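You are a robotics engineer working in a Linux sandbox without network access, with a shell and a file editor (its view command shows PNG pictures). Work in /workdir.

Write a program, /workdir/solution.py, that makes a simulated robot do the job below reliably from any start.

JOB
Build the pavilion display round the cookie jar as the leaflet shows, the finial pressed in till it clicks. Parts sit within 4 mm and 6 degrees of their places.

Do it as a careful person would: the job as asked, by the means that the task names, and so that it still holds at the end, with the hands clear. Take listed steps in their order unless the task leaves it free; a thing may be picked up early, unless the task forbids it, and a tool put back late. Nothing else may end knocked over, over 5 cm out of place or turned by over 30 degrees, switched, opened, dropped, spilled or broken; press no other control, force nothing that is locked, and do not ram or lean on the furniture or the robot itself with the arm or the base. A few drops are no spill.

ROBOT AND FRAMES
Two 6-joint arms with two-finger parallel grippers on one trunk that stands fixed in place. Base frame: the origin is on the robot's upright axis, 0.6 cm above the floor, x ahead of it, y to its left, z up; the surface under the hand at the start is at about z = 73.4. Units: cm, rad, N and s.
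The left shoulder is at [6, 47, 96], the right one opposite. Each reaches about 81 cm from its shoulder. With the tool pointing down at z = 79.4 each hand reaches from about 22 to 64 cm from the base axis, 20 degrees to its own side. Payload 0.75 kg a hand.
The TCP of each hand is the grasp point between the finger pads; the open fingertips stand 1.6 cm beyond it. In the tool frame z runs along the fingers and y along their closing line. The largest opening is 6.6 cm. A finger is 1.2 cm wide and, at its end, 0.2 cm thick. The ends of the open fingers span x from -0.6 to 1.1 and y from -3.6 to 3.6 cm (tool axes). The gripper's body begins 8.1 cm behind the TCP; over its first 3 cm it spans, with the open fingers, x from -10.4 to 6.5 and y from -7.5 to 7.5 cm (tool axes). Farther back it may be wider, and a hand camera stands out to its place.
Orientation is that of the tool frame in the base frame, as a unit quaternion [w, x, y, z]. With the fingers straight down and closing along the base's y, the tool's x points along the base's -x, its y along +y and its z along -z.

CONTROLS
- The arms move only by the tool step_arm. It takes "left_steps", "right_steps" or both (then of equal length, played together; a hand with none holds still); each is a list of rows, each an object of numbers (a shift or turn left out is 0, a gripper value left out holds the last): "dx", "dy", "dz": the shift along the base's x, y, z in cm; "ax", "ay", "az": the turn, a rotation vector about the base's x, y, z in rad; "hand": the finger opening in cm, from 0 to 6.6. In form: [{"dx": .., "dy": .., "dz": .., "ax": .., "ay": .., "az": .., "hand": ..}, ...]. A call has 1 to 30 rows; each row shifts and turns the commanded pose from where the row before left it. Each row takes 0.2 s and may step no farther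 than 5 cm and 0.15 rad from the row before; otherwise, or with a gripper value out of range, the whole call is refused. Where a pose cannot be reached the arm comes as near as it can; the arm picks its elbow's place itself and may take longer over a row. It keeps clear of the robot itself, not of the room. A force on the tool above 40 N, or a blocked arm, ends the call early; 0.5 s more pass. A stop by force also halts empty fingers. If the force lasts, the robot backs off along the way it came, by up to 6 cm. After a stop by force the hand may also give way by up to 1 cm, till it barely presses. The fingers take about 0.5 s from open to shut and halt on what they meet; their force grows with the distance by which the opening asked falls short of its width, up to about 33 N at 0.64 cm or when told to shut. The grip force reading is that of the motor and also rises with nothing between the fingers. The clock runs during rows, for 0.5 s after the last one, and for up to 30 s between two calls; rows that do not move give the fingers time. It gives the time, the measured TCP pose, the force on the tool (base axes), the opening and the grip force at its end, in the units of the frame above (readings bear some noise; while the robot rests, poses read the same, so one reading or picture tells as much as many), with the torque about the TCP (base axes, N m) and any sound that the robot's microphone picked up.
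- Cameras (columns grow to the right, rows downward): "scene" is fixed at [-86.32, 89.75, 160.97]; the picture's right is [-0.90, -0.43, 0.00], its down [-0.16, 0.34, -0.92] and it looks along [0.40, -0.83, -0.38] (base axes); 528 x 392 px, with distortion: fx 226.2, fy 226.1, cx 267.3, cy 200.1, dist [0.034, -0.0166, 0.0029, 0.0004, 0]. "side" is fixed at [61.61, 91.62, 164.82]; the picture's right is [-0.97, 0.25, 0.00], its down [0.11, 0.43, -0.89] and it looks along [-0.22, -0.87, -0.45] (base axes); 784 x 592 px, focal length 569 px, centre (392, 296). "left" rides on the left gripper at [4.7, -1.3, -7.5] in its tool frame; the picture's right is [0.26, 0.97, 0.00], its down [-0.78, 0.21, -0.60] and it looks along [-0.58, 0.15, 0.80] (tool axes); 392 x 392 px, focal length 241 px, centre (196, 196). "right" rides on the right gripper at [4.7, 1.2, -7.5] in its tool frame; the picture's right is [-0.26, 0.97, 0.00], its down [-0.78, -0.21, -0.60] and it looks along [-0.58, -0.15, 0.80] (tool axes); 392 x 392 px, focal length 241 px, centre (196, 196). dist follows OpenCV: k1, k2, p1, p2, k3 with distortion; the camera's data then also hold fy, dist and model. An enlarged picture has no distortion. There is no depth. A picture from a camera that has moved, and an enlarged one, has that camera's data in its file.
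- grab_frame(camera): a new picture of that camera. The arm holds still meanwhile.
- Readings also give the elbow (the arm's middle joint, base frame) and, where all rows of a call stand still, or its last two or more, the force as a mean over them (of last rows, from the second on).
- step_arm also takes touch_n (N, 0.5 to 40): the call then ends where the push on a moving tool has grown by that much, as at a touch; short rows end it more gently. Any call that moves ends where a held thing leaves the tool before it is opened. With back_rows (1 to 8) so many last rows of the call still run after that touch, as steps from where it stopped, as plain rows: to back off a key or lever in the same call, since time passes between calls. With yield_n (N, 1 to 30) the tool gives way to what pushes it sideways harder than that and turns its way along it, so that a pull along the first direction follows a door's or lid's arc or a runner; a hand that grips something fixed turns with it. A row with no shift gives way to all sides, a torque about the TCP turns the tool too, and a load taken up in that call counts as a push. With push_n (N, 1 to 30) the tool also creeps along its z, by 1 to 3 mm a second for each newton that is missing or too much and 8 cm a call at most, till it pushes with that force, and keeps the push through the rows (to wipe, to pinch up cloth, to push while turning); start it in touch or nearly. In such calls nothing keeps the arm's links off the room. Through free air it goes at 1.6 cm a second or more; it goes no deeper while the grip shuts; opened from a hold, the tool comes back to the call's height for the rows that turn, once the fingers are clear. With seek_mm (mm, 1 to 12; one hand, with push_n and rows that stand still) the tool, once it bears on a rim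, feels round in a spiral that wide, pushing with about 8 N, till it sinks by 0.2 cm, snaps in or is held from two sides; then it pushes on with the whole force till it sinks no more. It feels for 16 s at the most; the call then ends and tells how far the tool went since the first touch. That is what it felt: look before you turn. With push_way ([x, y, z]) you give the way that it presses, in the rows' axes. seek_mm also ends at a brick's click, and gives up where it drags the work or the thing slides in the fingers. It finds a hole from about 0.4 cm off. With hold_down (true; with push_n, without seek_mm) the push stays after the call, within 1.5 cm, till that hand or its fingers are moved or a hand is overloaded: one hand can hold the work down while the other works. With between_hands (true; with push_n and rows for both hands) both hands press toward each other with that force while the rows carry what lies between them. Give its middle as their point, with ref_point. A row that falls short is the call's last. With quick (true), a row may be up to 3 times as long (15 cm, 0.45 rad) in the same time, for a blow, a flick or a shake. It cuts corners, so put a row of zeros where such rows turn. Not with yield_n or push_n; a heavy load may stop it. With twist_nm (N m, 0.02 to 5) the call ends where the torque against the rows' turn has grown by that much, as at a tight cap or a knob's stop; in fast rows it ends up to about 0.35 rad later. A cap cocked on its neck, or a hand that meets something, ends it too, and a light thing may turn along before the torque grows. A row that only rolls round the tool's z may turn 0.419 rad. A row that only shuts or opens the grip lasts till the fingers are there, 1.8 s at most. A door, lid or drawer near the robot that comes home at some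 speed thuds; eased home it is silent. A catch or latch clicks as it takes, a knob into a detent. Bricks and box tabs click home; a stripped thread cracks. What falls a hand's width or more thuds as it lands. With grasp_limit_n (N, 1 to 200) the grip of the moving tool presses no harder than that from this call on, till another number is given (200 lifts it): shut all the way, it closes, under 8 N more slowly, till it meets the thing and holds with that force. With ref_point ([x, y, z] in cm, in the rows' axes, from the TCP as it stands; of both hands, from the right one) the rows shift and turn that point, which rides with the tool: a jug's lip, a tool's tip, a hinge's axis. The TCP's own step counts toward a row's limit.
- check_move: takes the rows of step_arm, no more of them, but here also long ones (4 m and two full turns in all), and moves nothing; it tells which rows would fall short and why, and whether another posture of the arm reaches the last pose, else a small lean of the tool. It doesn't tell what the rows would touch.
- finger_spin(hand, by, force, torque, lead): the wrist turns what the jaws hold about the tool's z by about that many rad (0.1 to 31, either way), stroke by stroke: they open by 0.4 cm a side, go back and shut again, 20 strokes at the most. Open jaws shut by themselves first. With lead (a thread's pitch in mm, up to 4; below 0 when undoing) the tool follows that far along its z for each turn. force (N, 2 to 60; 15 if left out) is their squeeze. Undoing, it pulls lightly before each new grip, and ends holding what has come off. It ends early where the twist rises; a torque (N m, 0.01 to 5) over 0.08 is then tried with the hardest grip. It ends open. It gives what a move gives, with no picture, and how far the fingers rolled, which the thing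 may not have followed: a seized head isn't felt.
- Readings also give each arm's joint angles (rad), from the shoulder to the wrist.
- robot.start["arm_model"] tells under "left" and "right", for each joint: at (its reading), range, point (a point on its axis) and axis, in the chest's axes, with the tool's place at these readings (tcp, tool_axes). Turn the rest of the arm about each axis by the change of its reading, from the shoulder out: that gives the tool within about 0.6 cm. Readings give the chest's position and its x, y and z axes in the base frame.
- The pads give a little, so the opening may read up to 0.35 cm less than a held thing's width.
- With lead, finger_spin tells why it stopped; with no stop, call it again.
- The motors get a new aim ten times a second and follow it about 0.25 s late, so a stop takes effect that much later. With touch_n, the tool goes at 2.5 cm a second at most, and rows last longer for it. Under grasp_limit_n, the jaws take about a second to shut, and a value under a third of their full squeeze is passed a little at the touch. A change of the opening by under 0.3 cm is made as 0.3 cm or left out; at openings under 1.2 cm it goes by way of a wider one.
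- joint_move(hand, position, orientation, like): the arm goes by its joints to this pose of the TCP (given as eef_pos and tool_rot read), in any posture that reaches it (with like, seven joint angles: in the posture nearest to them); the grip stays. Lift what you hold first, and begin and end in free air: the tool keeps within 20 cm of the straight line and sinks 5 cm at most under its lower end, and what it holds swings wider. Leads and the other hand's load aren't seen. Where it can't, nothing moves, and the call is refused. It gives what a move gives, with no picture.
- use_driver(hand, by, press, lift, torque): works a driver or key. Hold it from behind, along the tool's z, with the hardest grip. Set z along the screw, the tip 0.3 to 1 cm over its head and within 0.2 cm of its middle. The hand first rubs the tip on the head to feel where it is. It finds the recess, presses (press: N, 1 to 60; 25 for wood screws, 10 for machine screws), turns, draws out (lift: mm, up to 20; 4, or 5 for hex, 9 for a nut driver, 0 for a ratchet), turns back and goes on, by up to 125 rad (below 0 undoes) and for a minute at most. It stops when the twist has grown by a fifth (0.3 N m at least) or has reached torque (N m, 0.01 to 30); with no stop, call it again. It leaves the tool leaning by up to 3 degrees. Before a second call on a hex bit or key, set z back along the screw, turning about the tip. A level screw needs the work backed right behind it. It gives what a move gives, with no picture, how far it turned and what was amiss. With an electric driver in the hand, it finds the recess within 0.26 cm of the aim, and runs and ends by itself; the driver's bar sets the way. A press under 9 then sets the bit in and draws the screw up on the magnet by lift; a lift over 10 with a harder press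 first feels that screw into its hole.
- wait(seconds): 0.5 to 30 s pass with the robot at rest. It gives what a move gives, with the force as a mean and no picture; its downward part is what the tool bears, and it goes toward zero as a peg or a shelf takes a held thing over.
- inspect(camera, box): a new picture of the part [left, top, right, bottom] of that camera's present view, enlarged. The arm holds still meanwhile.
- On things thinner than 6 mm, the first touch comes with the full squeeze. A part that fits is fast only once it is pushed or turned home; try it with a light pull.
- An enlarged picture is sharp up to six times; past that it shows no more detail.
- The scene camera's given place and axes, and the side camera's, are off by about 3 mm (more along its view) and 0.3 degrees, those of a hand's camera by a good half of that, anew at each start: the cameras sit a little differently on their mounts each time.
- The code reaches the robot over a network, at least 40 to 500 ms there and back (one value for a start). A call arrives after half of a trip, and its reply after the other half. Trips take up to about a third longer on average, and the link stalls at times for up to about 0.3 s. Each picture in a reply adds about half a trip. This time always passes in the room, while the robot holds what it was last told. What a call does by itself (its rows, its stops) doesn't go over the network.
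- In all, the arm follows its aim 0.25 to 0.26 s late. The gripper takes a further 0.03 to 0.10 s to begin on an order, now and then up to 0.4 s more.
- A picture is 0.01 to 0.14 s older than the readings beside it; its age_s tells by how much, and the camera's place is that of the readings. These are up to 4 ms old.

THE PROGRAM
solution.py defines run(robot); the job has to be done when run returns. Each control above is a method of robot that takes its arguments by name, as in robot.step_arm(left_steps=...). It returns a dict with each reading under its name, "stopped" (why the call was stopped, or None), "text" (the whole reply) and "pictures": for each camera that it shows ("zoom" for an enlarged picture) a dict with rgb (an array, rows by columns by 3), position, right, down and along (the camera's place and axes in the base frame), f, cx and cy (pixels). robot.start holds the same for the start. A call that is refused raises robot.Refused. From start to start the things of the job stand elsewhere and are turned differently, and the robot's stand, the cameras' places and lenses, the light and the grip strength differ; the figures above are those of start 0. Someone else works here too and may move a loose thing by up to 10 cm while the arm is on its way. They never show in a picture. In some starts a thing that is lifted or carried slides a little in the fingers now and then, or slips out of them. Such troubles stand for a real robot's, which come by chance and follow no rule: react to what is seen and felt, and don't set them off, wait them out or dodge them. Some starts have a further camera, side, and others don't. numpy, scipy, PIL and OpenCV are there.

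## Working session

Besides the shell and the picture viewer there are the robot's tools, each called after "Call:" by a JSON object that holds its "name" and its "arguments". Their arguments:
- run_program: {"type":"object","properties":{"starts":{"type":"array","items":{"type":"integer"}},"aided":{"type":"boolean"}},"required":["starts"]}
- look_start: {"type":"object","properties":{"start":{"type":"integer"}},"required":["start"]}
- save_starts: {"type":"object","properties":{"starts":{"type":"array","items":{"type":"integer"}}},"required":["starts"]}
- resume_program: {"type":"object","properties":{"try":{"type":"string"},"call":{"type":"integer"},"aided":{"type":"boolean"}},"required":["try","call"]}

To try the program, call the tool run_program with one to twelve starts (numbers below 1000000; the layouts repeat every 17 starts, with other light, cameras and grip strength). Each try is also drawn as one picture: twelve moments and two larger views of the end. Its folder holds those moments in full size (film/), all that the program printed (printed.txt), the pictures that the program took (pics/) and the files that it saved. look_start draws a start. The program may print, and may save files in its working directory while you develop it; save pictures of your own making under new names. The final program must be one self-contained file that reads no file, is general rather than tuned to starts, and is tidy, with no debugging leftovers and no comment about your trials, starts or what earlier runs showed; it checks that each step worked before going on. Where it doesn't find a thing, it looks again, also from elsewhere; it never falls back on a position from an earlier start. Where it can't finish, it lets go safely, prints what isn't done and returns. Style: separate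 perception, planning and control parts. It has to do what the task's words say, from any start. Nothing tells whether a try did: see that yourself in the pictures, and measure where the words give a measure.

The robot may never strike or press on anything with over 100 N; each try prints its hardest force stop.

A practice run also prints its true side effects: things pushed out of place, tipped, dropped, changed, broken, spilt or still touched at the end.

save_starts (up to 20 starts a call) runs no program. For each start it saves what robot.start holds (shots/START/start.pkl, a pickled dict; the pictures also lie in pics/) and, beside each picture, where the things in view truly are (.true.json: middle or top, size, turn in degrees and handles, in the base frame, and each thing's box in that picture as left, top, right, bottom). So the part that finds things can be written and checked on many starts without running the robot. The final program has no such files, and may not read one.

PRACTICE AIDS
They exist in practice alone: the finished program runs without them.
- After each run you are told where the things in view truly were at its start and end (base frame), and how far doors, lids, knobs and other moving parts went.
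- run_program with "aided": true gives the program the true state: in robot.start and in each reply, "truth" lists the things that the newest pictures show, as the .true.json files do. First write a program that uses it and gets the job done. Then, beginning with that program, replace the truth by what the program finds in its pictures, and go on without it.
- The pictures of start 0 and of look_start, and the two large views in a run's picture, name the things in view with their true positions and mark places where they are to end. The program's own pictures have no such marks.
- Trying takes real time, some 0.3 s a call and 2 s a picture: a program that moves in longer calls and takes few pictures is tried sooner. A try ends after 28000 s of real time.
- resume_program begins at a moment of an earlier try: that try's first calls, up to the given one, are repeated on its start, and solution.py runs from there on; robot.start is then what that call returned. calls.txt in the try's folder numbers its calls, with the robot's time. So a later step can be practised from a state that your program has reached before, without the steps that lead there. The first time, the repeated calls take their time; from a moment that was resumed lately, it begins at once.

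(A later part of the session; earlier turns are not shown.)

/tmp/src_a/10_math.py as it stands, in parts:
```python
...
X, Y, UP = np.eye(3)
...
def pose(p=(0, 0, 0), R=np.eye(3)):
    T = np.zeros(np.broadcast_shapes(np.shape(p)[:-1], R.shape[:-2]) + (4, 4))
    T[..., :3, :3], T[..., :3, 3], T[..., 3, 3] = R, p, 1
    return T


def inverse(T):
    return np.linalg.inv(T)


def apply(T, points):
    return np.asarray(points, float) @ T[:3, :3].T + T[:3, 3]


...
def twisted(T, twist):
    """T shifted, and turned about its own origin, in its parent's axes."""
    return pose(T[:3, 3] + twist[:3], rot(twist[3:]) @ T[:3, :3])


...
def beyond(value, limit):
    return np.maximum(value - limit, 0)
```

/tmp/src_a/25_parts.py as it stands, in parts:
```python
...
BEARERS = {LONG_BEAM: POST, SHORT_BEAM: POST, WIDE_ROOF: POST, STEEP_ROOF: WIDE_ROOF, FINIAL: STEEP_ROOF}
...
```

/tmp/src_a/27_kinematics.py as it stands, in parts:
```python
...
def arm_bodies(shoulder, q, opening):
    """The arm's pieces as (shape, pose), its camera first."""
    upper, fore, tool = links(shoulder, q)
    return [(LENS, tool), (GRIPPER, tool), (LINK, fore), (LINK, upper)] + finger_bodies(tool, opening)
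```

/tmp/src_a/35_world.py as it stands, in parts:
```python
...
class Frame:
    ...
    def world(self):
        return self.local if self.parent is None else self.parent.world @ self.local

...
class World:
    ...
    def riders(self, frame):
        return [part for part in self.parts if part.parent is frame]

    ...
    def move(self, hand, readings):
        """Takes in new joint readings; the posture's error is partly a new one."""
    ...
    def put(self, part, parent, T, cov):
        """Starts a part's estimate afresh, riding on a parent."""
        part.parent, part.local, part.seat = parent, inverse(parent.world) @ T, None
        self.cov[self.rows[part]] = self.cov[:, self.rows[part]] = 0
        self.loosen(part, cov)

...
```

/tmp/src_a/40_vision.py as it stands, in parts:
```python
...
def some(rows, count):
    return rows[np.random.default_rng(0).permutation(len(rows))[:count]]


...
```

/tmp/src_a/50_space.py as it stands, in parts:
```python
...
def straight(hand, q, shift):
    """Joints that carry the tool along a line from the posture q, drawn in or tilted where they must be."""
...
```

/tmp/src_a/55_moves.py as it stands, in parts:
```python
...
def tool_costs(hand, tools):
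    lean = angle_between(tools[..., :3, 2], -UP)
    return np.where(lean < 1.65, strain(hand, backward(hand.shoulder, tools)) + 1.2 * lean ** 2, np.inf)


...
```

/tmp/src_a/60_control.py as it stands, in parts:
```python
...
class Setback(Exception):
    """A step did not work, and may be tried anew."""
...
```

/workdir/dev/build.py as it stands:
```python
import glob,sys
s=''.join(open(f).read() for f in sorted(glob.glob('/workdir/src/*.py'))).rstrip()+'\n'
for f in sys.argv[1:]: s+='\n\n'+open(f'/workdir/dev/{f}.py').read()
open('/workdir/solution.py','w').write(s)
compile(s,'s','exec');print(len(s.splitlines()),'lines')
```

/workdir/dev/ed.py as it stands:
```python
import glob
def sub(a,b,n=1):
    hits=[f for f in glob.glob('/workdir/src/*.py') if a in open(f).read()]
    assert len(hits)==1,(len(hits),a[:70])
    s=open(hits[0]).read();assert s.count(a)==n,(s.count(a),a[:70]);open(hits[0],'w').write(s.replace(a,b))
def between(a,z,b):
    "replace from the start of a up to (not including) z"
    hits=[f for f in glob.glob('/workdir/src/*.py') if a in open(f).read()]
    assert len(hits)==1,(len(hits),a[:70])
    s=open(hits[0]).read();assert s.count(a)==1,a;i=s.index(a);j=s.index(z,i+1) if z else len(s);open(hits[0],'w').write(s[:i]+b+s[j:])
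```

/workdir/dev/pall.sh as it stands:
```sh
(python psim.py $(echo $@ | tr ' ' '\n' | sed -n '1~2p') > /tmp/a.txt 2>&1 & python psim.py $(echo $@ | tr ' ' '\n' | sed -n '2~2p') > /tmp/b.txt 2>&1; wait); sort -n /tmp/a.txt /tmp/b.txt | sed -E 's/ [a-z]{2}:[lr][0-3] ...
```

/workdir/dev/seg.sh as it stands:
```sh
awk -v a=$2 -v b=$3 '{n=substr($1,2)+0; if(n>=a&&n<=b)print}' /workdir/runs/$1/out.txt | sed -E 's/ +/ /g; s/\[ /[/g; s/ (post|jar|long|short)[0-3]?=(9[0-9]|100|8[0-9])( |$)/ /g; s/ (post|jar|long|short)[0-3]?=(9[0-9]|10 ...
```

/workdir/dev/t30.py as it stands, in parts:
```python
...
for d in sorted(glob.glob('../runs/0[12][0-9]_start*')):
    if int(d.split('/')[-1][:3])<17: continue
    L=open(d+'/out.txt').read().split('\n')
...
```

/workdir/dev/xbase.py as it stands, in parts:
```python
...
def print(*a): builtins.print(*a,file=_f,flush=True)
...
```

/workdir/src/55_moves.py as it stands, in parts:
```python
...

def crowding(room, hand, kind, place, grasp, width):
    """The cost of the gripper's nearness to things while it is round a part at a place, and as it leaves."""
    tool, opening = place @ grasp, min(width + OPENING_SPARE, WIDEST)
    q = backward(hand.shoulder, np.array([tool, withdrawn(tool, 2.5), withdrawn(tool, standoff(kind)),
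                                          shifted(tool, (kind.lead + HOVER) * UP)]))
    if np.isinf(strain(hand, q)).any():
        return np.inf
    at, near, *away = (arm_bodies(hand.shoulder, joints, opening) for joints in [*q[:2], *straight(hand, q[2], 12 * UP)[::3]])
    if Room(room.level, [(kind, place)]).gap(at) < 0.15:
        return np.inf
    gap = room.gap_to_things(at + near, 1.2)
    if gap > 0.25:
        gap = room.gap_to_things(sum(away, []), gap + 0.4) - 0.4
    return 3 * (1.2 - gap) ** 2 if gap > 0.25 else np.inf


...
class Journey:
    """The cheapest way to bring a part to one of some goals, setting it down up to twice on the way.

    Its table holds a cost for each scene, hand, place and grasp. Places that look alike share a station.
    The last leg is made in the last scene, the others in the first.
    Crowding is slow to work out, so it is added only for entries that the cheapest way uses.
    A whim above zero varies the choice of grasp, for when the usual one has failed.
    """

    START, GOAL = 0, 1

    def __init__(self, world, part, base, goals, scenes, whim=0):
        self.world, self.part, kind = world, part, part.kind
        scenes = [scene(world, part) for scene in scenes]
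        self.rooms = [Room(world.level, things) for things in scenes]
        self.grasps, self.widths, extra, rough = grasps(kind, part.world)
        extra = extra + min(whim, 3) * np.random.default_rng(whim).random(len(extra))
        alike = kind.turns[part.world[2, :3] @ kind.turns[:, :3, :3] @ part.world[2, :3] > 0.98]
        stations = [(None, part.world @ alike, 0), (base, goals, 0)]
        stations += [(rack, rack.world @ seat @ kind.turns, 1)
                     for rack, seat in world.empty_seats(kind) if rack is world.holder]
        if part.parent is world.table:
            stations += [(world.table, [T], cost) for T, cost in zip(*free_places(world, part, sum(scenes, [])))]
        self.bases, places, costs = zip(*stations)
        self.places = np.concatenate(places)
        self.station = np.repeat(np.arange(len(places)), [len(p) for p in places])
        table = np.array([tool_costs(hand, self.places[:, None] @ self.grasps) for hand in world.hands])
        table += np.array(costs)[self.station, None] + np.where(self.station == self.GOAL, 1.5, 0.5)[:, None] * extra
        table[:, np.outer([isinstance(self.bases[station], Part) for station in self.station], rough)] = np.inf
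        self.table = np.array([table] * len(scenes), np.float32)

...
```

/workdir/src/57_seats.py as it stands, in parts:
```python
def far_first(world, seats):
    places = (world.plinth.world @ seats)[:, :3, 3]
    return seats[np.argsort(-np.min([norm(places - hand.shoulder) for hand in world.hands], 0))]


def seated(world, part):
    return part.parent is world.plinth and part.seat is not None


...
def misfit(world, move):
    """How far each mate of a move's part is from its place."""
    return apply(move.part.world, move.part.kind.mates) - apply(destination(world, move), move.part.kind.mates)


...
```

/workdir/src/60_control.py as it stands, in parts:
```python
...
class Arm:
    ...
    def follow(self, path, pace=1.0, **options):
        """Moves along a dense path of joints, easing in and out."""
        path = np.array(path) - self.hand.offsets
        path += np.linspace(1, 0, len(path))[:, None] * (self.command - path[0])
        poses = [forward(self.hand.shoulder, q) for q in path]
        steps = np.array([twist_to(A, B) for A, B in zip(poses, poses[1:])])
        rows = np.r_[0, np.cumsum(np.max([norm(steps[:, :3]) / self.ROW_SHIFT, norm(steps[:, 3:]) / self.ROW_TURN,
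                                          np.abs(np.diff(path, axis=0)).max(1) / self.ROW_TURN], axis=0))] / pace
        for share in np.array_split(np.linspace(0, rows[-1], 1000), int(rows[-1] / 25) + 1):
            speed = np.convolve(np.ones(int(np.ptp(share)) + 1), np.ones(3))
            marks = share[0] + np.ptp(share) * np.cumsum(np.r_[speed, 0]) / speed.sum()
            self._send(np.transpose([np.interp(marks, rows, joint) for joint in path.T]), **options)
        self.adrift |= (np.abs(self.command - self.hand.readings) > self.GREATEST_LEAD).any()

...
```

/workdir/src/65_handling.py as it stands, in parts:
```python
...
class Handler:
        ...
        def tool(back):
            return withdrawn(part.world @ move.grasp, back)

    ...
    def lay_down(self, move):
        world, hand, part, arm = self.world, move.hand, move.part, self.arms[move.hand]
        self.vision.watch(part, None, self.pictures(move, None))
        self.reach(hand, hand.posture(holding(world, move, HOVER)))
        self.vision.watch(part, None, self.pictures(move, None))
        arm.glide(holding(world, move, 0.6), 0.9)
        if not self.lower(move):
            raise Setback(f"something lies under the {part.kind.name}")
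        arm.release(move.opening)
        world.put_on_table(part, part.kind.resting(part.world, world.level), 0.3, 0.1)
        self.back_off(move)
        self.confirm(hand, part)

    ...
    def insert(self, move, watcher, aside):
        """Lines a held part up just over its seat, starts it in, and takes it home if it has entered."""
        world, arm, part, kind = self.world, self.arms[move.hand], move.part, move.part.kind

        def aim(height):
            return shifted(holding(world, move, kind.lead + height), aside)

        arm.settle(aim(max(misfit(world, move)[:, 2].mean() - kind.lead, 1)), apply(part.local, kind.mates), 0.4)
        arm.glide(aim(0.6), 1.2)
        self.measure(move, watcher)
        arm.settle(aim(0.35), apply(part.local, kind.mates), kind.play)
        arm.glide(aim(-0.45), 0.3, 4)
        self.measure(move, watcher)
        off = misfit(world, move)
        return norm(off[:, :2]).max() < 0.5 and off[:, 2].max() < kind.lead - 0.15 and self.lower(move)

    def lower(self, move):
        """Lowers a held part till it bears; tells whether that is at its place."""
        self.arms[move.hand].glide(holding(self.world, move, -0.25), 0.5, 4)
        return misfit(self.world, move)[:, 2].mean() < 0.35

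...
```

View /tmp/m.png

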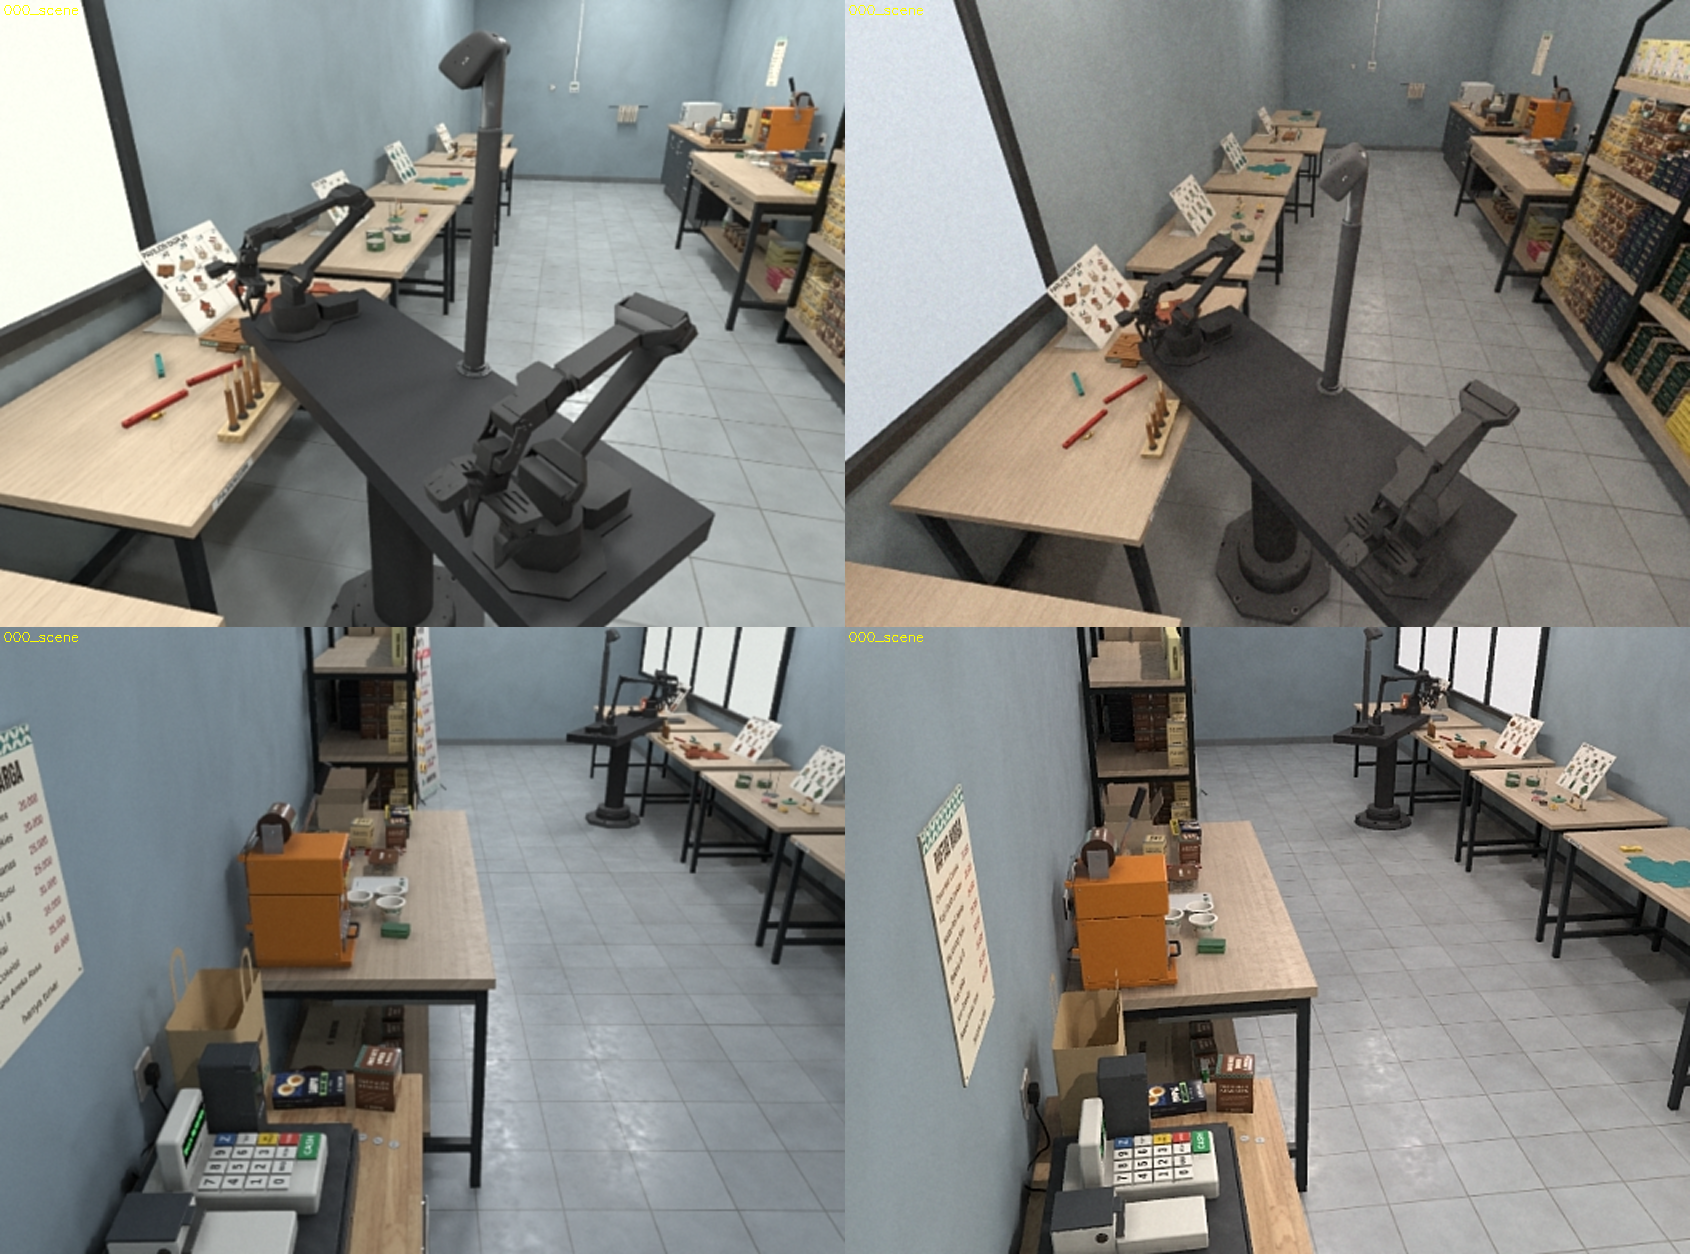

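```bash
cd /workdir; sh dev/seg.sh 023_start2007 440 500 170; sh dev/seg.sh 023_start1025 430 550 170 | grep -E "misfit|RETRY|SET|letgo"; cd dev; sed -i 's/<17: continue/<int(sys.argv[1]): continue/' t30.py; python t30.py 23
```

```text
[444] glide 0.02 3 [-0.04 0.04 -0.02] [1.1 1.4 -5.1]
[446] see #446l plinth=96w post3=98 #445r plinth=94w post3=72 
[446] see #446l #445r #446l #445r 
[446] DONE [-0. -0.05 0.04 0. 0. 0. ]
[446] PICK long1 left cost 12.4 lean 0.47>0.47 open 3.8 at [61.92 13.94 74.4 ] to table [39. 12. 0.8] t=671 real=639 cpu=52
[450] see #450l long1=99w short1=100w
[451] settle True 1 [-0.07 0.25 -0.21]
[453] glide -0.12 2 [0.03 -0.02 -0.14] [-13.2 5. 2.6]
[454] see #454l long1=98w short1=98w
[457] glide -0.14 3 [-0.09 0.04 -0.18] [-16.7 6.7 3.7]
[458] held 1.5
[461] glide -0.30 3 [0.02 -0.14 0.3 ] [12.3 -4. -5. ]
[461] LAY long1 left cost 12.4 lean 0.48>0.47 open 3.8 at [61.98 13.77 76.01] to table [39. 12. 0.8] t=698 real=653 cpu=52
[462] see #462l long1=95w/0.58
[464] see #464l long1=93w/0.13
[467] glide 0.13 3 [0.09 0.04 0.13] [-3.7 4.7 5.5]
[470] glide 0.59 3 [0.13 -0.27 0.65] [-2.1 1.1 3.1]
[470] SETBACK something lies under the long beam
[472] glide -0.04 2 [-0.07 0.01 0.04] [7.8 -4.9 -7.1]
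[472] LAY long1 left cost 12.4 lean 0.49>0.47 open 3.8 at [39.04 11.73 75.85] to table [39. 12. 0.8] t=712 real=665 cpu=52
[473] see #473l long1=97w/0.06
[475] see #475l long1=95w/0.04
[478] glide 0.00 3 [0.12 -0.06 0.04] [-6.7 3.7 5.9]
[481] glide 0.52 3 [0.26 -0.12 0.55] [-3.5 2. 2.7]
[486] glide 0.06 3 [0.02 -0.01 -0.06] [6.6 -5.2 -6.6]
[487] see #487l holder=88w long1=100w/0.30 
[487] PICK long1 right cost 2.3 lean 0.60>0.60 open 3.8 at [39.35 11.77 74.42] to plinth [0. 5. 13.6] t=729 real=678 cpu=53
[490] see #490r holder=79 long1=92w/0.16
[492] settle True 2 [-0.09 0.04 -0.08]
[493] glide 0.05 1 [0.1 0. -0.08] [10.3 14.6 -5.5]
[494] see #494r holder=89w long1=100w
[497] glide 0.15 3 [-0.03 -0.21 0.04] [-10.1 -13.9 4.6]
[498] settle True 1 [0.12 0.01 0. ]
[499] held 1.48
[438] SET long1 right cost 1.4 lean 0.45>0.45 open 3.8 at [45.04 5.85 76.73] to plinth [0. -5. 13.6] t=604 real=612 cpu=70
[446] misfit [-0.26 -0.51 6.78] [-0.22 -0.52 6.55] inhand [0.32 -0.1 -0.05 0.03 -0. -0.01]
[451] misfit [-0.21 -0.24 4.09] [-0.25 -0.23 3.93] inhand [0.44 -0.11 -0.05 0.03 -0. -0.01]
[460] misfit [0.09 -0.24 3.76] [0.02 -0.22 3.71] inhand [0.76 -0.1 -0.2 0.03 0.01 -0.01]
[460] RETRY long1
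[465] misfit [0.13 -0.14 5.24] [0.08 -0.13 5.21] inhand [0.61 -0.1 -0.18 0.04 0.01 -0.02]
[469] misfit [-0.14 -0.26 4.05] [-0.16 -0.26 3.89] inhand [0.62 -0.1 -0.14 0.04 0.01 -0.02]
[484] misfit [0.21 -0.11 3.74] [-0.05 -0.05 3.65] inhand [0.9 -0.1 -0.29 0.04 0.02 -0.02]
[486] RETRY long1
[491] misfit [0.44 0.35 5.34] [0.3 0.39 5.3 ] inhand [0.51 -0.1 -0.19 0.04 0.03 -0.02]
[495] misfit [-0.15 -0.34 4.39] [-0.21 -0.33 4.34] inhand [0.5 -0.11 -0.11 0.04 0.03 -0.02]
[504] misfit [-0.08 -0.07 3.78] [-0.08 -0.07 3.74] inhand [0.63 -0.11 -0.21 0.04 0.05 -0.02]
[504] RETRY long1
[509] misfit [-0.04 -0.03 5.3 ] [0.03 -0.05 5.23] inhand [0.47 -0.11 -0.15 0.04 0.05 -0.02]
[512] misfit [-0.09 -0.07 4.51] [-0.16 -0.05 4.45] inhand [0.48 -0.11 -0.11 0.04 0.05 -0.02]
[522] misfit [0.12 0.08 3.79] [0.13 0.08 3.74] inhand [0.57 -0.12 -0.18 0.04 0.06 -0.02]
[522] RETRY long1
[527] misfit [0.24 0.22 5.34] [0.21 0.22 5.31] inhand [0.46 -0.11 -0.16 0.05 0.06 -0.03]
[532] misfit [-0.17 -0.44 4.13] [-0.27 -0.41 4.03] inhand [0.49 -0.11 -0.14 0.05 0.06 -0.03]
[538] misfit [-0.04 -0.34 3.55] [-0.05 -0.34 3.52] inhand [0.48 -0.12 -0.12 0.05 0.06 -0.02]
[549] letgo [0.09 0.05 -0.18] [0.05 0.06 -0.13]
jar: [0] 0 fail1=0 fail3=0 | [0.25] 1 fail1=0 fail3=0 | [0.5] 9 fail1=0 fail3=0 | [0.75] 2 fail1=0 fail3=0 | [0.92] 0 fail1=0 fail3=0 | 
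post: [0] 0 fail1=0 fail3=0 | [0.25] 6 fail1=1 fail3=0 | [0.5] 22 fail1=1 fail3=0 | [0.75] 14 fail1=0 fail3=0 | [0.92] 6 fail1=0 fail3=0 | 
long: [0] 2 fail1=1 fail3=1 | [0.25] 2 fail1=0 fail3=0 | [0.5] 0 fail1=0 fail3=0 | [0.75] 4 fail1=0 fail3=0 | [0.92] 16 fail1=0 fail3=0 | 
short: [0] 4 fail1=0 fail3=0 | [0.25] 6 fail1=0 fail3=0 | [0.5] 3 fail1=1 fail3=0 | [0.75] 4 fail1=0 fail3=0 | [0.92] 7 fail1=0 fail3=0 | 
wide: [0] 0 fail1=0 fail3=0 | [0.25] 0 fail1=0 fail3=0 | [0.5] 7 fail1=0 fail3=0 | [0.75] 3 fail1=0 fail3=0 | [0.92] 2 fail1=0 fail3=0 | 
steep: [0] 0 fail1=0 fail3=0 | [0.25] 1 fail1=0 fail3=0 | [0.5] 2 fail1=0 fail3=0 | [0.75] 3 fail1=0 fail3=0 | [0.92] 6 fail1=0 fail3=0 | 
finial: [0] 0 fail1=0 fail3=0 | [0.25] 0 fail1=0 fail3=0 | [0.5] 9 fail1=0 fail3=0 | [0.75] 2 fail1=0 fail3=0 | [0.92] 1 fail1=0 fail3=0 | 
023_start1025 446 long right 4 True lean 0.45 cos 0.21 d 27 el 0.07
```

```bash
cd /workdir/dev; cat > /tmp/e.py <<'E'
from ed import *
sub("        if not self.lower(move):\n","        if self.lower(move) > 0.7:\n")
sub("kind.lead - 0.15 and self.lower(move)","kind.lead - 0.15 and self.lower(move) < 0.35")
sub("till it bears; tells whether that is at its place.","till it bears, and gives its height over its place.")
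sub("return misfit(self.world, move)[:, 2].mean() < 0.35","return misfit(self.world, move)[:, 2].mean()")
E
PYTHONPATH=. python /tmp/e.py; cat ../src/10_math* ../src/20_solids* ../src/27_kin*; head -8 ../src/57_seats.py
```

```text
"""Builds the pavilion display round the cookie jar. Units: cm, rad, N and s."""
import itertools
from collections import Counter, namedtuple
from contextlib import suppress

import cv2
import numpy as np
from scipy.linalg import block_diag
from scipy.optimize import linear_sum_assignment
from scipy.spatial import ConvexHull, cKDTree
from scipy.spatial.transform import Rotation

# =============================================================================
# Geometry: poses are 4 x 4 matrices, twists are (shift, rotation vector)
# =============================================================================

X, Y, UP = np.eye(3)


def turn_about(axis, angles):
    """Rotation matrices about the coordinate axis with this index."""
    i, j = (axis + 1) % 3, (axis + 2) % 3
    R = np.zeros(np.shape(angles) + (3, 3))
    R[..., axis, axis] = 1
    R[..., i, i] = R[..., j, j] = np.cos(angles)
    R[..., j, i] = np.sin(angles)
    R[..., i, j] = -R[..., j, i]
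    return R


def rot_x(angles):
    return turn_about(0, angles)


def rot_y(angles):
    return turn_about(1, angles)


def rot_z(angles):
    return turn_about(2, angles)


def rot(vector):
    return cv2.Rodrigues(np.array(vector, float))[0]


def rotvec(R):
    return Rotation.from_matrix(R).as_rotvec()


def swing(a, b):
    """The least rotation that takes direction a to direction b."""
    return rot(unit(np.cross(a, b)) * angle_between(a, b))


def pose(p=(0, 0, 0), R=np.eye(3)):
    T = np.zeros(np.broadcast_shapes(np.shape(p)[:-1], R.shape[:-2]) + (4, 4))
    T[..., :3, :3], T[..., :3, 3], T[..., 3, 3] = R, p, 1
    return T


def inverse(T):
    return np.linalg.inv(T)


def apply(T, points):
    return np.asarray(points, float) @ T[:3, :3].T + T[:3, 3]


def shifted(T, shift):
    return pose(T[..., :3, 3] + shift, T[..., :3, :3])


def withdrawn(T, distance):
    """T moved back along its own z."""
    return shifted(T, -np.asarray(distance)[..., None] * T[..., :3, 2])


def twisted(T, twist):
    """T shifted, and turned about its own origin, in its parent's axes."""
    return pose(T[:3, 3] + twist[:3], rot(twist[3:]) @ T[:3, :3])


def twist_to(A, B):
    """The twist that takes A to B."""
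    return np.r_[B[:3, 3] - A[:3, 3], rotvec(B[:3, :3] @ A[:3, :3].T)]


def spread(shift, turn):
    """The covariance of a twist with these standard deviations (one each, or one per axis)."""
    return np.diag(np.r_[np.broadcast_to(shift, 3), np.broadcast_to(turn, 3)] ** 2 + 1e-9)


def norm(v):
    return np.linalg.norm(v, axis=-1)


def unit(v):
    v = np.asarray(v, float)
    return v / np.maximum(norm(v), 1e-9)[..., None]


def heading(v):
    return np.arctan2(v[..., 1], v[..., 0])


def angle_between(a, b):
    return np.arccos(np.clip((unit(a) * unit(b)).sum(-1), -1, 1))


def around(count):
    return np.arange(count) * 2 * np.pi / count


def grid(*axes):
    """All combinations of the values on these axes, one to a row."""
    return np.array(list(itertools.product(*axes)), float)


def first(candidates):
    return next(filter(None, candidates), None)


def beyond(value, limit):
    return np.maximum(value - limit, 0)


# =============================================================================
# Models: convex solids, holes, and the shapes made of them
# =============================================================================


class Solid:
    """A convex body. One without a material is not looked for in pictures."""

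    def __init__(self, corners, material=None):
        self.corners, self.material = np.array(corners, float), material
        hull = ConvexHull(self.corners)
        self.triangles = self.corners[hull.simplices]
        self.planes = np.unique(hull.equations.round(5), axis=0)
        self.middle = (self.corners.min(0) + self.corners.max(0)) / 2
        self.radius = norm(self.corners - self.middle).max()

    def distance(self, points):
        """A lower bound on the distance from each point; below zero inside."""
        return (points @ self.planes[:, :3].T + self.planes[:, 3]).max(-1)

    def hides(self, points, eye, swell):
        """Whether the solid, swollen by so much, lies between each point and the eye."""
        a = points @ self.planes[:, :3].T + (self.planes[:, 3] - swell)
        b = self.planes[:, :3] @ eye + self.planes[:, 3] - swell
        t = a / np.where(np.abs(a - b) < 1e-9, 1e-9, a - b)
        enter = np.where(a > 0, t, 0).max(1)
        leave = np.where(b > 0, t, 1).min(1)
        return (enter < leave) & ~((a > 0) & (b > 0)).any(1)

    def surface(self, spacing):
        points = []
        for a, b, c in self.triangles:
            count = int(1.5 * norm([b - a, c - a, c - b]).max() / spacing) + 1
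            i, j = np.tril_indices(count + 1)
            points.append(a + (np.outer(i, b - a) + np.outer(j, c - b)) / count)
        points = np.vstack([self.corners] + points)
        return points[np.unique(np.rint(points / spacing) @ (1e6, 1e3, 1), return_index=True)[1]]


class Block(Solid):
    """A solid with straight edges."""

    TRIM = 0.1

    def __init__(self, corners, material=None):
        super().__init__(corners, material)
        on = np.abs(self.corners @ self.planes[:, :3].T + self.planes[:, 3]) < 1e-3
        self.edges = [(self.corners[i], self.corners[j], self.planes[on[i] & on[j]])
                      for i, j in itertools.combinations(range(len(on)), 2)
                      if (on[i] & on[j]).sum() == 2]

    def outline(self, eye, spacing):
        """Yields points, tangents and outward normals of the silhouette from the eye."""
        for a, b, faces in self.edges:
            front = faces[:, :3] @ eye + faces[:, 3] > 0
            if front[0] != front[1]:
                yield segment(a, b, faces[:, :3].sum(0), spacing, self.TRIM)


class Hip(Block):
    """A hipped roof. Ribs cover its sloping edges, so only the level ones are outlined."""

    TRIM = 0.5

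    def __init__(self, corners):
        super().__init__(corners, "tile")
        self.edges = [e for e in self.edges if e[0][2] == e[1][2]]


class Turned(Solid):
    """A solid of revolution with the profile (z, radius) about the z of a frame."""

    def __init__(self, profile, material=None, frame=np.eye(4)):
        super().__init__(apply(frame, [(r * np.cos(a), r * np.sin(a), z)
                                       for z, r in profile for a in around(12)]), material)
        self.frame, self.profile = frame, np.array(profile, float)
        step = np.diff(self.profile, axis=0)
        self.normals = np.vstack([(-1, 0), unit(np.c_[-step[:, 1], step[:, 0]]), (1, 0)])

    def outline(self, eye, spacing):
        R = self.frame[:3, :3]
        for points, tangents, normals in self._outline(apply(inverse(self.frame), eye), spacing):
            yield apply(self.frame, points), tangents @ R.T, normals @ R.T

    def _outline(self, eye, spacing):
        off_axis = max(norm(eye[:2]), 1e-6)
        for k, (z, r) in enumerate(self.profile):
            points, tangents, radial = circle(z * UP, r, spacing)
            below, above = (nz * UP + nr * radial for nz, nr in self.normals[k:k + 2])
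            keep = (((eye - points) * below).sum(1) > 0) != (((eye - points) * above).sum(1) > 0)
            yield points[keep], tangents[keep], (below + above)[keep]
        for (z0, r0), (z1, r1), (nz, nr) in zip(self.profile, self.profile[1:], self.normals[1:]):
            cosine = (r0 + (z0 - eye[2]) * nz / nr) / off_axis
            if abs(cosine) < 1:
                for radial in rot_z(heading(eye) + np.arccos(cosine) * np.array([-1, 1])) @ X:
                    yield segment(r0 * radial + z0 * UP, r1 * radial + z1 * UP,
                                  nz * UP + nr * radial, spacing, 0.03)


class Hole:
    """A chamfered bore in a face that looks along +z or -z; it shows as a dark spot."""

    material = "hole"

    def __init__(self, mouth, radius, chamfer, facing=1):
        self.mouth = np.array(mouth, float)
        self.radius, self.chamfer, self.out = radius, chamfer, facing * UP

    def outline(self, eye, spacing):
        if unit(eye - self.mouth) @ self.out < 0.3:
            return
        points, tangents, radial = circle(self.mouth - self.chamfer * self.out, self.radius,
                                          min(spacing, self.radius * 0.6))
        rays = eye - points
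        points = points + rays * (self.chamfer / (rays @ self.out))[:, None]
        keep = norm(points - self.mouth) < self.radius + self.chamfer
        yield points[keep], tangents[keep], radial[keep]


def segment(a, b, normal, spacing, trim):
    way, length = unit(b - a), norm(b - a) - 2 * trim
    count = max(int(length / spacing + 0.7), 0)
    along = trim + (np.arange(count) + 0.5) * length / max(count, 1)
    return a + along[:, None] * way, np.tile(way, (count, 1)), np.tile(normal, (count, 1))


def circle(centre, radius, spacing):
    axes = rot_z(around(max(int(2 * np.pi * radius / spacing), 6)))
    return centre + radius * axes[..., 0], axes[..., 1], axes[..., 0]


def loft(*sections):
    """The corners of rectangular sections, each (z, half length, half width)."""
    return np.vstack([grid((-x, x), (-y, y), [z]) for z, x, y in sections])


def ribs(foot, head, radius):
    """The rods along the four sloping edges of a roof, from one section to another."""
    return [Turned([(0, radius), (norm(b - a), radius)], "tile", pose(a, swing(UP, b - a)))
            for a, b in zip(loft(foot), loft(head))]


def passes(body, rays, eye, swell):
    """Whether each ray from the eye passes through the bounding sphere of a solid or shape."""
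    to = body.middle - eye
    return to @ to - np.maximum(rays @ to, 0) ** 2 < (body.radius + 2 * abs(swell)) ** 2


class Shape:
    """Solids and holes in one frame, and a skin of points on them."""

    def __init__(self, solids, holes=(), spacing=0.6):
        self.solids, self.holes = list(solids), list(holes)
        self._enclose(np.vstack([s.corners for s in self.solids]))
        skins = [s.surface(spacing) for s in self.solids]
        self.skin = np.vstack(skins)
        self.materials = np.repeat([s.material or "" for s in self.solids], [len(s) for s in skins])

    def _enclose(self, corners):
        self.corners, self.low, self.high = corners, corners.min(0), corners.max(0)
        self.middle = (self.low + self.high) / 2
        self.radius = norm(corners - self.middle).max()

    def gap(self, points, most):
        """A lower bound, capped at most, on the distance to the nearest of the points."""
        points = points[((points > self.low - most) & (points < self.high + most)).all(1)]
        return min(s.distance(points).min(initial=most) for s in self.solids) if len(points) else most

    def hides(self, points, eye, swell, material=None):
        hidden = np.zeros(len(points), bool)
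        rays = unit(points - eye)
        if passes(self, rays, eye, swell).any():
            for solid in self.solids:
                if material in (None, solid.material):
                    near = passes(solid, rays, eye, swell) & ~hidden
                    if near.any():
                        hidden[near] = solid.hides(points[near], eye, swell)
        return hidden

    def runs(self, eye, spacing):
        return [(*run, np.full(len(run[0]), feature.material))
                for feature in self.solids + self.holes if feature.material
                for run in feature.outline(eye, spacing)]

    def outline(self, eye, spacing):
        """Points, tangents, normals, materials and edge numbers of what shows from the eye."""
        runs = [(*np.zeros((3, 0, 3)), np.full(0, ""))] + self.runs(eye, spacing)
        columns = [np.concatenate(c) for c in zip(*runs)]
        columns.append(np.repeat(np.arange(len(runs)), [len(run[0]) for run in runs]))
        shown = ~self.hides(columns[0], eye, -0.01)
        return [c[shown] for c in columns]


class Group(Shape):
    """Bodies, each (shape, pose), that are looked for as one."""

    def __init__(self, bodies):
        self.bodies = bodies
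        self._enclose(np.vstack([apply(T, shape.corners) for shape, T in bodies]))
        self.skin = np.vstack([apply(T, shape.skin) for shape, T in bodies])
        self.materials = np.concatenate([shape.materials for shape, _ in bodies])

    def hides(self, points, eye, swell, material=None):
        return hidden_by(self.bodies, points, eye, swell, material)

    def runs(self, eye, spacing):
        return [(apply(T, points), tangents @ T[:3, :3].T, normals @ T[:3, :3].T, materials)
                for shape, T in self.bodies
                for points, tangents, normals, materials in shape.runs(apply(inverse(T), eye), spacing)]


def hidden_by(bodies, points, eye, swell, material=None):
    """Whether any of the bodies, each (shape, pose), lies between each point and the eye."""
    hidden = np.zeros(len(points), bool)
    for shape, T in bodies:
        R, origin = T[:3, :3], T[:3, 3]
        hidden |= shape.hides((points - origin) @ R, (eye - origin) @ R, swell, material)
    return hidden


# =============================================================================
# Models: kinematics. Joints: waist, shoulder, elbow, forearm roll, wrist pitch, tool roll
# =============================================================================

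UPPER_ARM, FOREARM, HAND_LENGTH = np.array([5.95, 0, 30.0]), 30.0, 19.98
UPPER_LENGTH, UPPER_BEND = norm(UPPER_ARM), np.arctan2(UPPER_ARM[0], UPPER_ARM[2])


def links(shoulder, q):
    """The poses of the upper arm, the forearm and the tool."""
    upper = rot_z(q[0]) @ rot_y(q[1])
    fore = upper @ rot_y(q[2])
    tool = fore @ rot_z(q[3]) @ rot_y(q[4]) @ rot_z(q[5])
    elbow = shoulder + upper @ UPPER_ARM
    return (pose(shoulder, upper @ rot_y(UPPER_BEND)), pose(elbow, fore),
            pose(elbow + FOREARM * fore[:, 2] + HAND_LENGTH * tool[:, 2], tool))


def forward(shoulder, q):
    return links(shoulder, q)[2]


def backward(shoulder, T):
    """The joints, with the wrist pitch positive, for tool poses; NaN out of reach."""
    wrist = withdrawn(T, HAND_LENGTH)[..., :3, 3] - shoulder
    cosine = (norm(wrist) ** 2 - UPPER_LENGTH ** 2 - FOREARM ** 2) / (2 * UPPER_LENGTH * FOREARM)
    bend = np.arccos(np.where(np.abs(cosine) < 1, cosine, np.nan))
    waist, elbow = heading(wrist), bend + UPPER_BEND
    lift = (np.arctan2(norm(wrist[..., :2]), wrist[..., 2]) - UPPER_BEND
            - np.arctan2(FOREARM * np.sin(bend), UPPER_LENGTH + FOREARM * np.cos(bend)))
    M = rot_y(-lift - elbow) @ rot_z(-waist) @ T[..., :3, :3]
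    return np.stack([waist, lift, elbow, heading(M[..., 2]), np.arccos(np.clip(M[..., 2, 2], -1, 1)),
                     np.arctan2(M[..., 2, 1], -M[..., 2, 0])], -1)


def joint_twists(shoulder, q, point):
    """The twist about a point that each joint makes, one to a column."""
    upper, fore, tool = links(shoulder, q)
    wrist = withdrawn(tool, HAND_LENGTH)[:3, 3]
    pivots = np.array([shoulder, shoulder, fore[:3, 3], wrist, wrist, wrist])
    axes = np.array([UP, upper[:3, 1], fore[:3, 1], fore[:3, 2], fore[:3, :3] @ rot_z(q[3]) @ Y, tool[:3, 2]])
    return np.hstack([np.cross(axes, point - pivots), axes]).T


def finger_bodies(tool, opening):
    return [(shape, shifted(tool, side * opening / 2 * tool[:3, 1])) for side, shape in FINGERS.items()]


def arm_bodies(shoulder, q, opening):
    """The arm's pieces as (shape, pose), its camera first."""
    upper, fore, tool = links(shoulder, q)
    return [(LENS, tool), (GRIPPER, tool), (LINK, fore), (LINK, upper)] + finger_bodies(tool, opening)


def far_first(world, seats):
    places = (world.plinth.world @ seats)[:, :3, 3]
    return seats[np.argsort(-np.min([norm(places - hand.shoulder) for hand in world.hands], 0))]


def seated(world, part):
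    return part.parent is world.plinth and part.seat is not None
```

```bash
cd /workdir/dev; python build.py; cat > unused.py <<'E'
import ast,re,collections
s=open('../solution.py').read();t=ast.parse(s)
loads=collections.Counter();defs=set()
for n in ast.walk(t):
    if isinstance(n,ast.Name): (loads.update([n.id]) if isinstance(n.ctx,ast.Load) else defs.add(n.id))
    elif isinstance(n,ast.Attribute): (loads.update([n.attr]) if isinstance(n.ctx,ast.Load) else defs.add(n.attr))
    elif isinstance(n,(ast.FunctionDef,ast.ClassDef)): defs.add(n.name)
    elif isinstance(n,ast.alias): defs.add(n.asname or n.name)
print('unused',sorted(d for d in defs if not loads[d]))
for f in ast.walk(t):
    if isinstance(f,ast.FunctionDef):
        L={n.id for n in ast.walk(f) if isinstance(n,ast.Name) and isinstance(n.ctx,ast.Load)}
        S={n.id for n in ast.walk(f) if isinstance(n,ast.Name) and isinstance(n.ctx,ast.Store)}|{a.arg for a in f.args.args}
        u=S-L-{'_','self'}
        if u: print(f.name,u)
print('long',[(i+1,len(l)) for i,l in enumerate(s.split('\n')) if len(l)>120])
print(re.findall(r'.*(?:truth|open\(|pickle|debug|TODO|trial|print\().*',s))
E
python unused.py
```

```text
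2356 lines
unused ['_']
long [(385, 121), (1069, 121), (1240, 121), (1403, 126), (1554, 122), (1624, 122), (1680, 121), (1740, 121), (2103, 121)]
['        print("The pavilion is built, and the finial has clicked in.")', '        print(f"Stopped, because {setback}. Not done: {\', \'.join([*builder.undone(), \'the click\'])}.")']
```

```bash
cd /workdir/dev; for n in 385 1069 1240 1403 1554 1624 1680 1740 2103; do sed -n ${n}p ../solution.py; done; grep -n "^# [A-Z]" ../solution.py | grep -E "Models|Perception|Planning|Control|job|Geometry"; grep -l crash ../runs/*/printed.txt
```

```text
        copy, rest = max(itertools.product(T @ self.turns, self.rests), key=lambda pair: pair[0][2, :3] @ pair[1][2, :3])
        return sum(self.maps[m][v[:, materials == m], u[:, materials == m]].sum(1) for m in set(materials)) / len(points)
            + (beyond(0.7, pitch) / 0.3) ** 2 + (beyond(pitch, 1.85) / 0.2) ** 2 + 0.15 * forearm ** 2 + 0.1 * roll ** 2)
    at, near, *away = (arm_bodies(hand.shoulder, joints, opening) for joints in [*q[:2], *straight(hand, q[2], 12 * UP)[::3]])
    extra = np.where(slope < 0.25, 10 * slope ** 2, np.inf) + min(whim, 3) * np.random.default_rng(whim).random(len(held))
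            worst = np.maximum(worst, np.min([tool_costs(hand, tools).max(0) + extra for hand in world.hands], (0, 2, 3)))
    return [part for part in world.riders(move.base) if seated(world, part) and part.kind is BEARERS.get(move.part.kind)]
    points = apply(T, np.vstack([some(kind.skin, 24), np.repeat(kind.mates + kind.lead * UP, 12 // len(kind.mates), 0)]))
        self.world.put(part, hand.tool, hand.tool.world @ twisted(pose(), slip) @ inverse(move.grasp), self.JUST_GRIPPED)
14:# Geometry: poses are 4 x 4 matrices, twists are (shift, rotation vector)
129:# Models: convex solids, holes, and the shapes made of them
349:# Models: the kit and the robot
499:# Models: kinematics. Joints: waist, shoulder, elbow, forearm roll, wrist pitch, tool roll
553:# Perception: fitting outlines to the edges in a picture, in the camera's frame
756:# Perception: one Kalman filter over the arms' errors and the places of all things
953:# Perception: finding and following the things with the hands' cameras
1219:# Planning: postures, clearances, routes and viewpoints
1354:# Planning: which hand takes which part how, and where it puts it
1770:# Control: moving one arm
1932:# Control: looking about, and picking up, setting down and drawing along the parts
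2237:# The job
../runs/011_start4/printed.txt
```

```bash
cd /workdir/dev; cat > /tmp/e.py <<'E'
from ed import *
sub("""        copy, rest = max(itertools.product(T @ self.turns, self.rests), key=lambda pair: pair[0][2, :3] @ pair[1][2, :3])
""","""        copy, rest = max(itertools.product(T @ self.turns, self.rests),
                         key=lambda pair: pair[0][2, :3] @ pair[1][2, :3])
""")
sub("""        return sum(self.maps[m][v[:, materials == m], u[:, materials == m]].sum(1) for m in set(materials)) / len(points)
""","""        return np.hstack([self.maps[m][v[:, materials == m], u[:, materials == m]] for m in set(materials)]).mean(1)
""")
sub("""            + (beyond(0.7, pitch) / 0.3) ** 2 + (beyond(pitch, 1.85) / 0.2) ** 2 + 0.15 * forearm ** 2 + 0.1 * roll ** 2)
""","""            + (beyond(0.7, pitch) / 0.3) ** 2 + (beyond(pitch, 1.85) / 0.2) ** 2
            + 0.15 * forearm ** 2 + 0.1 * roll ** 2)
""")
sub("""    at, near, *away = (arm_bodies(hand.shoulder, joints, opening) for joints in [*q[:2], *straight(hand, q[2], 12 * UP)[::3]])
""","""    rising = straight(hand, q[2], 12 * UP)[::3]
    at, near, *away = (arm_bodies(hand.shoulder, joints, opening) for joints in [*q[:2], *rising])
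""")
sub("np.inf) + min(whim, 3) * np.random.default_rng(whim).random(len(held))","np.inf) + whim_costs(whim, len(held))")
sub("extra = extra + min(whim, 3) * np.random.default_rng(whim).random(len(extra))","extra = extra + whim_costs(whim, len(extra))")
sub("    A whim above zero varies the choice of grasp, for when the usual one has failed.\n","")
sub('''def crowding(''','''def whim_costs(whim, count):
    """Costs by which a whim above zero varies the choice of grasp, for when the usual one has failed."""
    return min(whim, 3) * np.random.default_rng(whim).random(count)


def crowding(''')
sub("""            worst = np.maximum(worst, np.min([tool_costs(hand, tools).max(0) + extra for hand in world.hands], (0, 2, 3)))
""","""            costs = [tool_costs(hand, tools).max(0) + extra for hand in world.hands]
            worst = np.maximum(worst, np.min(costs, (0, 2, 3)))
""")
sub("""    return [part for part in world.riders(move.base) if seated(world, part) and part.kind is BEARERS.get(move.part.kind)]
""","""    kind = BEARERS.get(move.part.kind)
    return [part for part in world.riders(move.base) if seated(world, part) and part.kind is kind]
""")
sub("""    points = apply(T, np.vstack([some(kind.skin, 24), np.repeat(kind.mates + kind.lead * UP, 12 // len(kind.mates), 0)]))
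""","""    mouths = np.repeat(kind.mates + kind.lead * UP, 12 // len(kind.mates), 0)
    points = apply(T, np.vstack([some(kind.skin, 24), mouths]))
""")
sub("""        self.world.put(part, hand.tool, hand.tool.world @ twisted(pose(), slip) @ inverse(move.grasp), self.JUST_GRIPPED)
""","""        centred = hand.tool.world @ twisted(pose(), slip) @ inverse(move.grasp)
        self.world.put(part, hand.tool, centred, self.JUST_GRIPPED)
""")
bar="# "+"="*77+"\n"
sub("def far_first(world, seats):",bar+"# Planning: how parts sit in their seats, and where to look from\n"+bar+"\n\ndef far_first(world, seats):")
sub("""        path = np.array(path) - self.hand.offsets
""","""        path = np.array(path) - self.hand.offsets
        if not np.isfinite(path).all():
            raise Setback(f"the {self.hand.name} arm cannot reach")
""")
sub('''"""Builds the pavilion display round the cookie jar. Units: cm, rad, N and s."""
''','''"""Builds the pavilion display round the cookie jar. Units: cm, rad, N and s.

Perception fits models of the kit to the pictures of the hands' cameras, and learns the arms' own errors with them.
Planning picks the hand, the grasp, the route and the viewpoint for each part.
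Control moves the arms; one hand sets a part in while the other's camera watches.
"""
''')
E
PYTHONPATH=. python /tmp/e.py; python build.py; python unused.py; sh pall.sh 0 2 6 8; ls ../start0/pics; python - <<'E'
import random
random.seed();print([random.randrange(3000,1000000) for _ in range(14)])
E
```

```text
2379 lines
unused ['_']
long []
['        print("The pavilion is built, and the finial has clicked in.")', '        print(f"Stopped, because {setback}. Not done: {\', \'.join([*builder.undone(), \'the click\'])}.")']
0 ok 35s . DRAW-sh:r[-6. -5.] . . lo:r6(0.6)* . sh:r6(0.2)* . fi:l7(0.3>0.3)* fi:r3(0.8>0.8) PRESS:r0(0.15)
2 ok 46s st:r0(0.0)* lo:r2(0.5)* DRAW-pl:r[-14.  -6.] . DRAW-sh:l[-6.  5.] . . lo:l4(0.1)* . sh:l5(0.5)* . fi:r4(0.0>1.6) PRESS:r2(1.05)
6 ok 50s . . lo:l16(0.5)* lo:r10(0.6)* . . fi:l2(0.6>1.0) PRESS:r2(1.05)
8 ok 38s . DRAW-sh:l[-6.  5.] . po:r5(1.1) po:l6(0.9) lo:l4(0.0)* . lo:l5(0.8) sh:l4(0.8) sh:l3(0.0)* . fi:l8(0.6>0.6)* fi:r3(0.3>1.3) PRESS:r2(1.05)
000_left.json
000_left.png
000_right.json
000_right.png
000_scene.json
000_scene.png
000_side.json
000_side.png
[649510, 357419, 562509, 724258, 358249, 895640, 469122, 183849, 466680, 692378, 296657, 517846, 167374, 884375]
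```

```bash
cd /workdir/dev; python build.py log s1; for r in 2001 2004 2008 2010; do n=$(grep -m1 "SPOT:leafle" ../runs/023_start$r/out.txt | sed -E 's/^\[([0-9]+)\].*/\1/'); echo $r $n; grep -m1 "SPOT:leafle" ../runs/023_start$r/out.txt | cut -c1-200; done
```

```text
2506 lines
2001 10
[10]   see #8nospot:plinth38/76 #8SPOT:leafle91/56 #8nospot:wide43/58 #8nospot:steep41/73
2004 14
[14]   see #8SPOT:plinth98/176 #8SPOT:leafle98/40 #8SPOT:steep98/190 #8SPOT:short0100/122 #8nospot:short114/36 #8SPOT:jar100/66 #8SPOT:finial95/60
2008 13
[13]   see #9nospot:plinth96/48 #9SPOT:leafle99/38 #9nospot:wide18/27 #9SPOT:steep98/264
2010 16
[16]   see #14r plinth=90w/1.60 steep=97/0.28 #14SPOT:leafle100/53 #14SPOT:wide99/162
```

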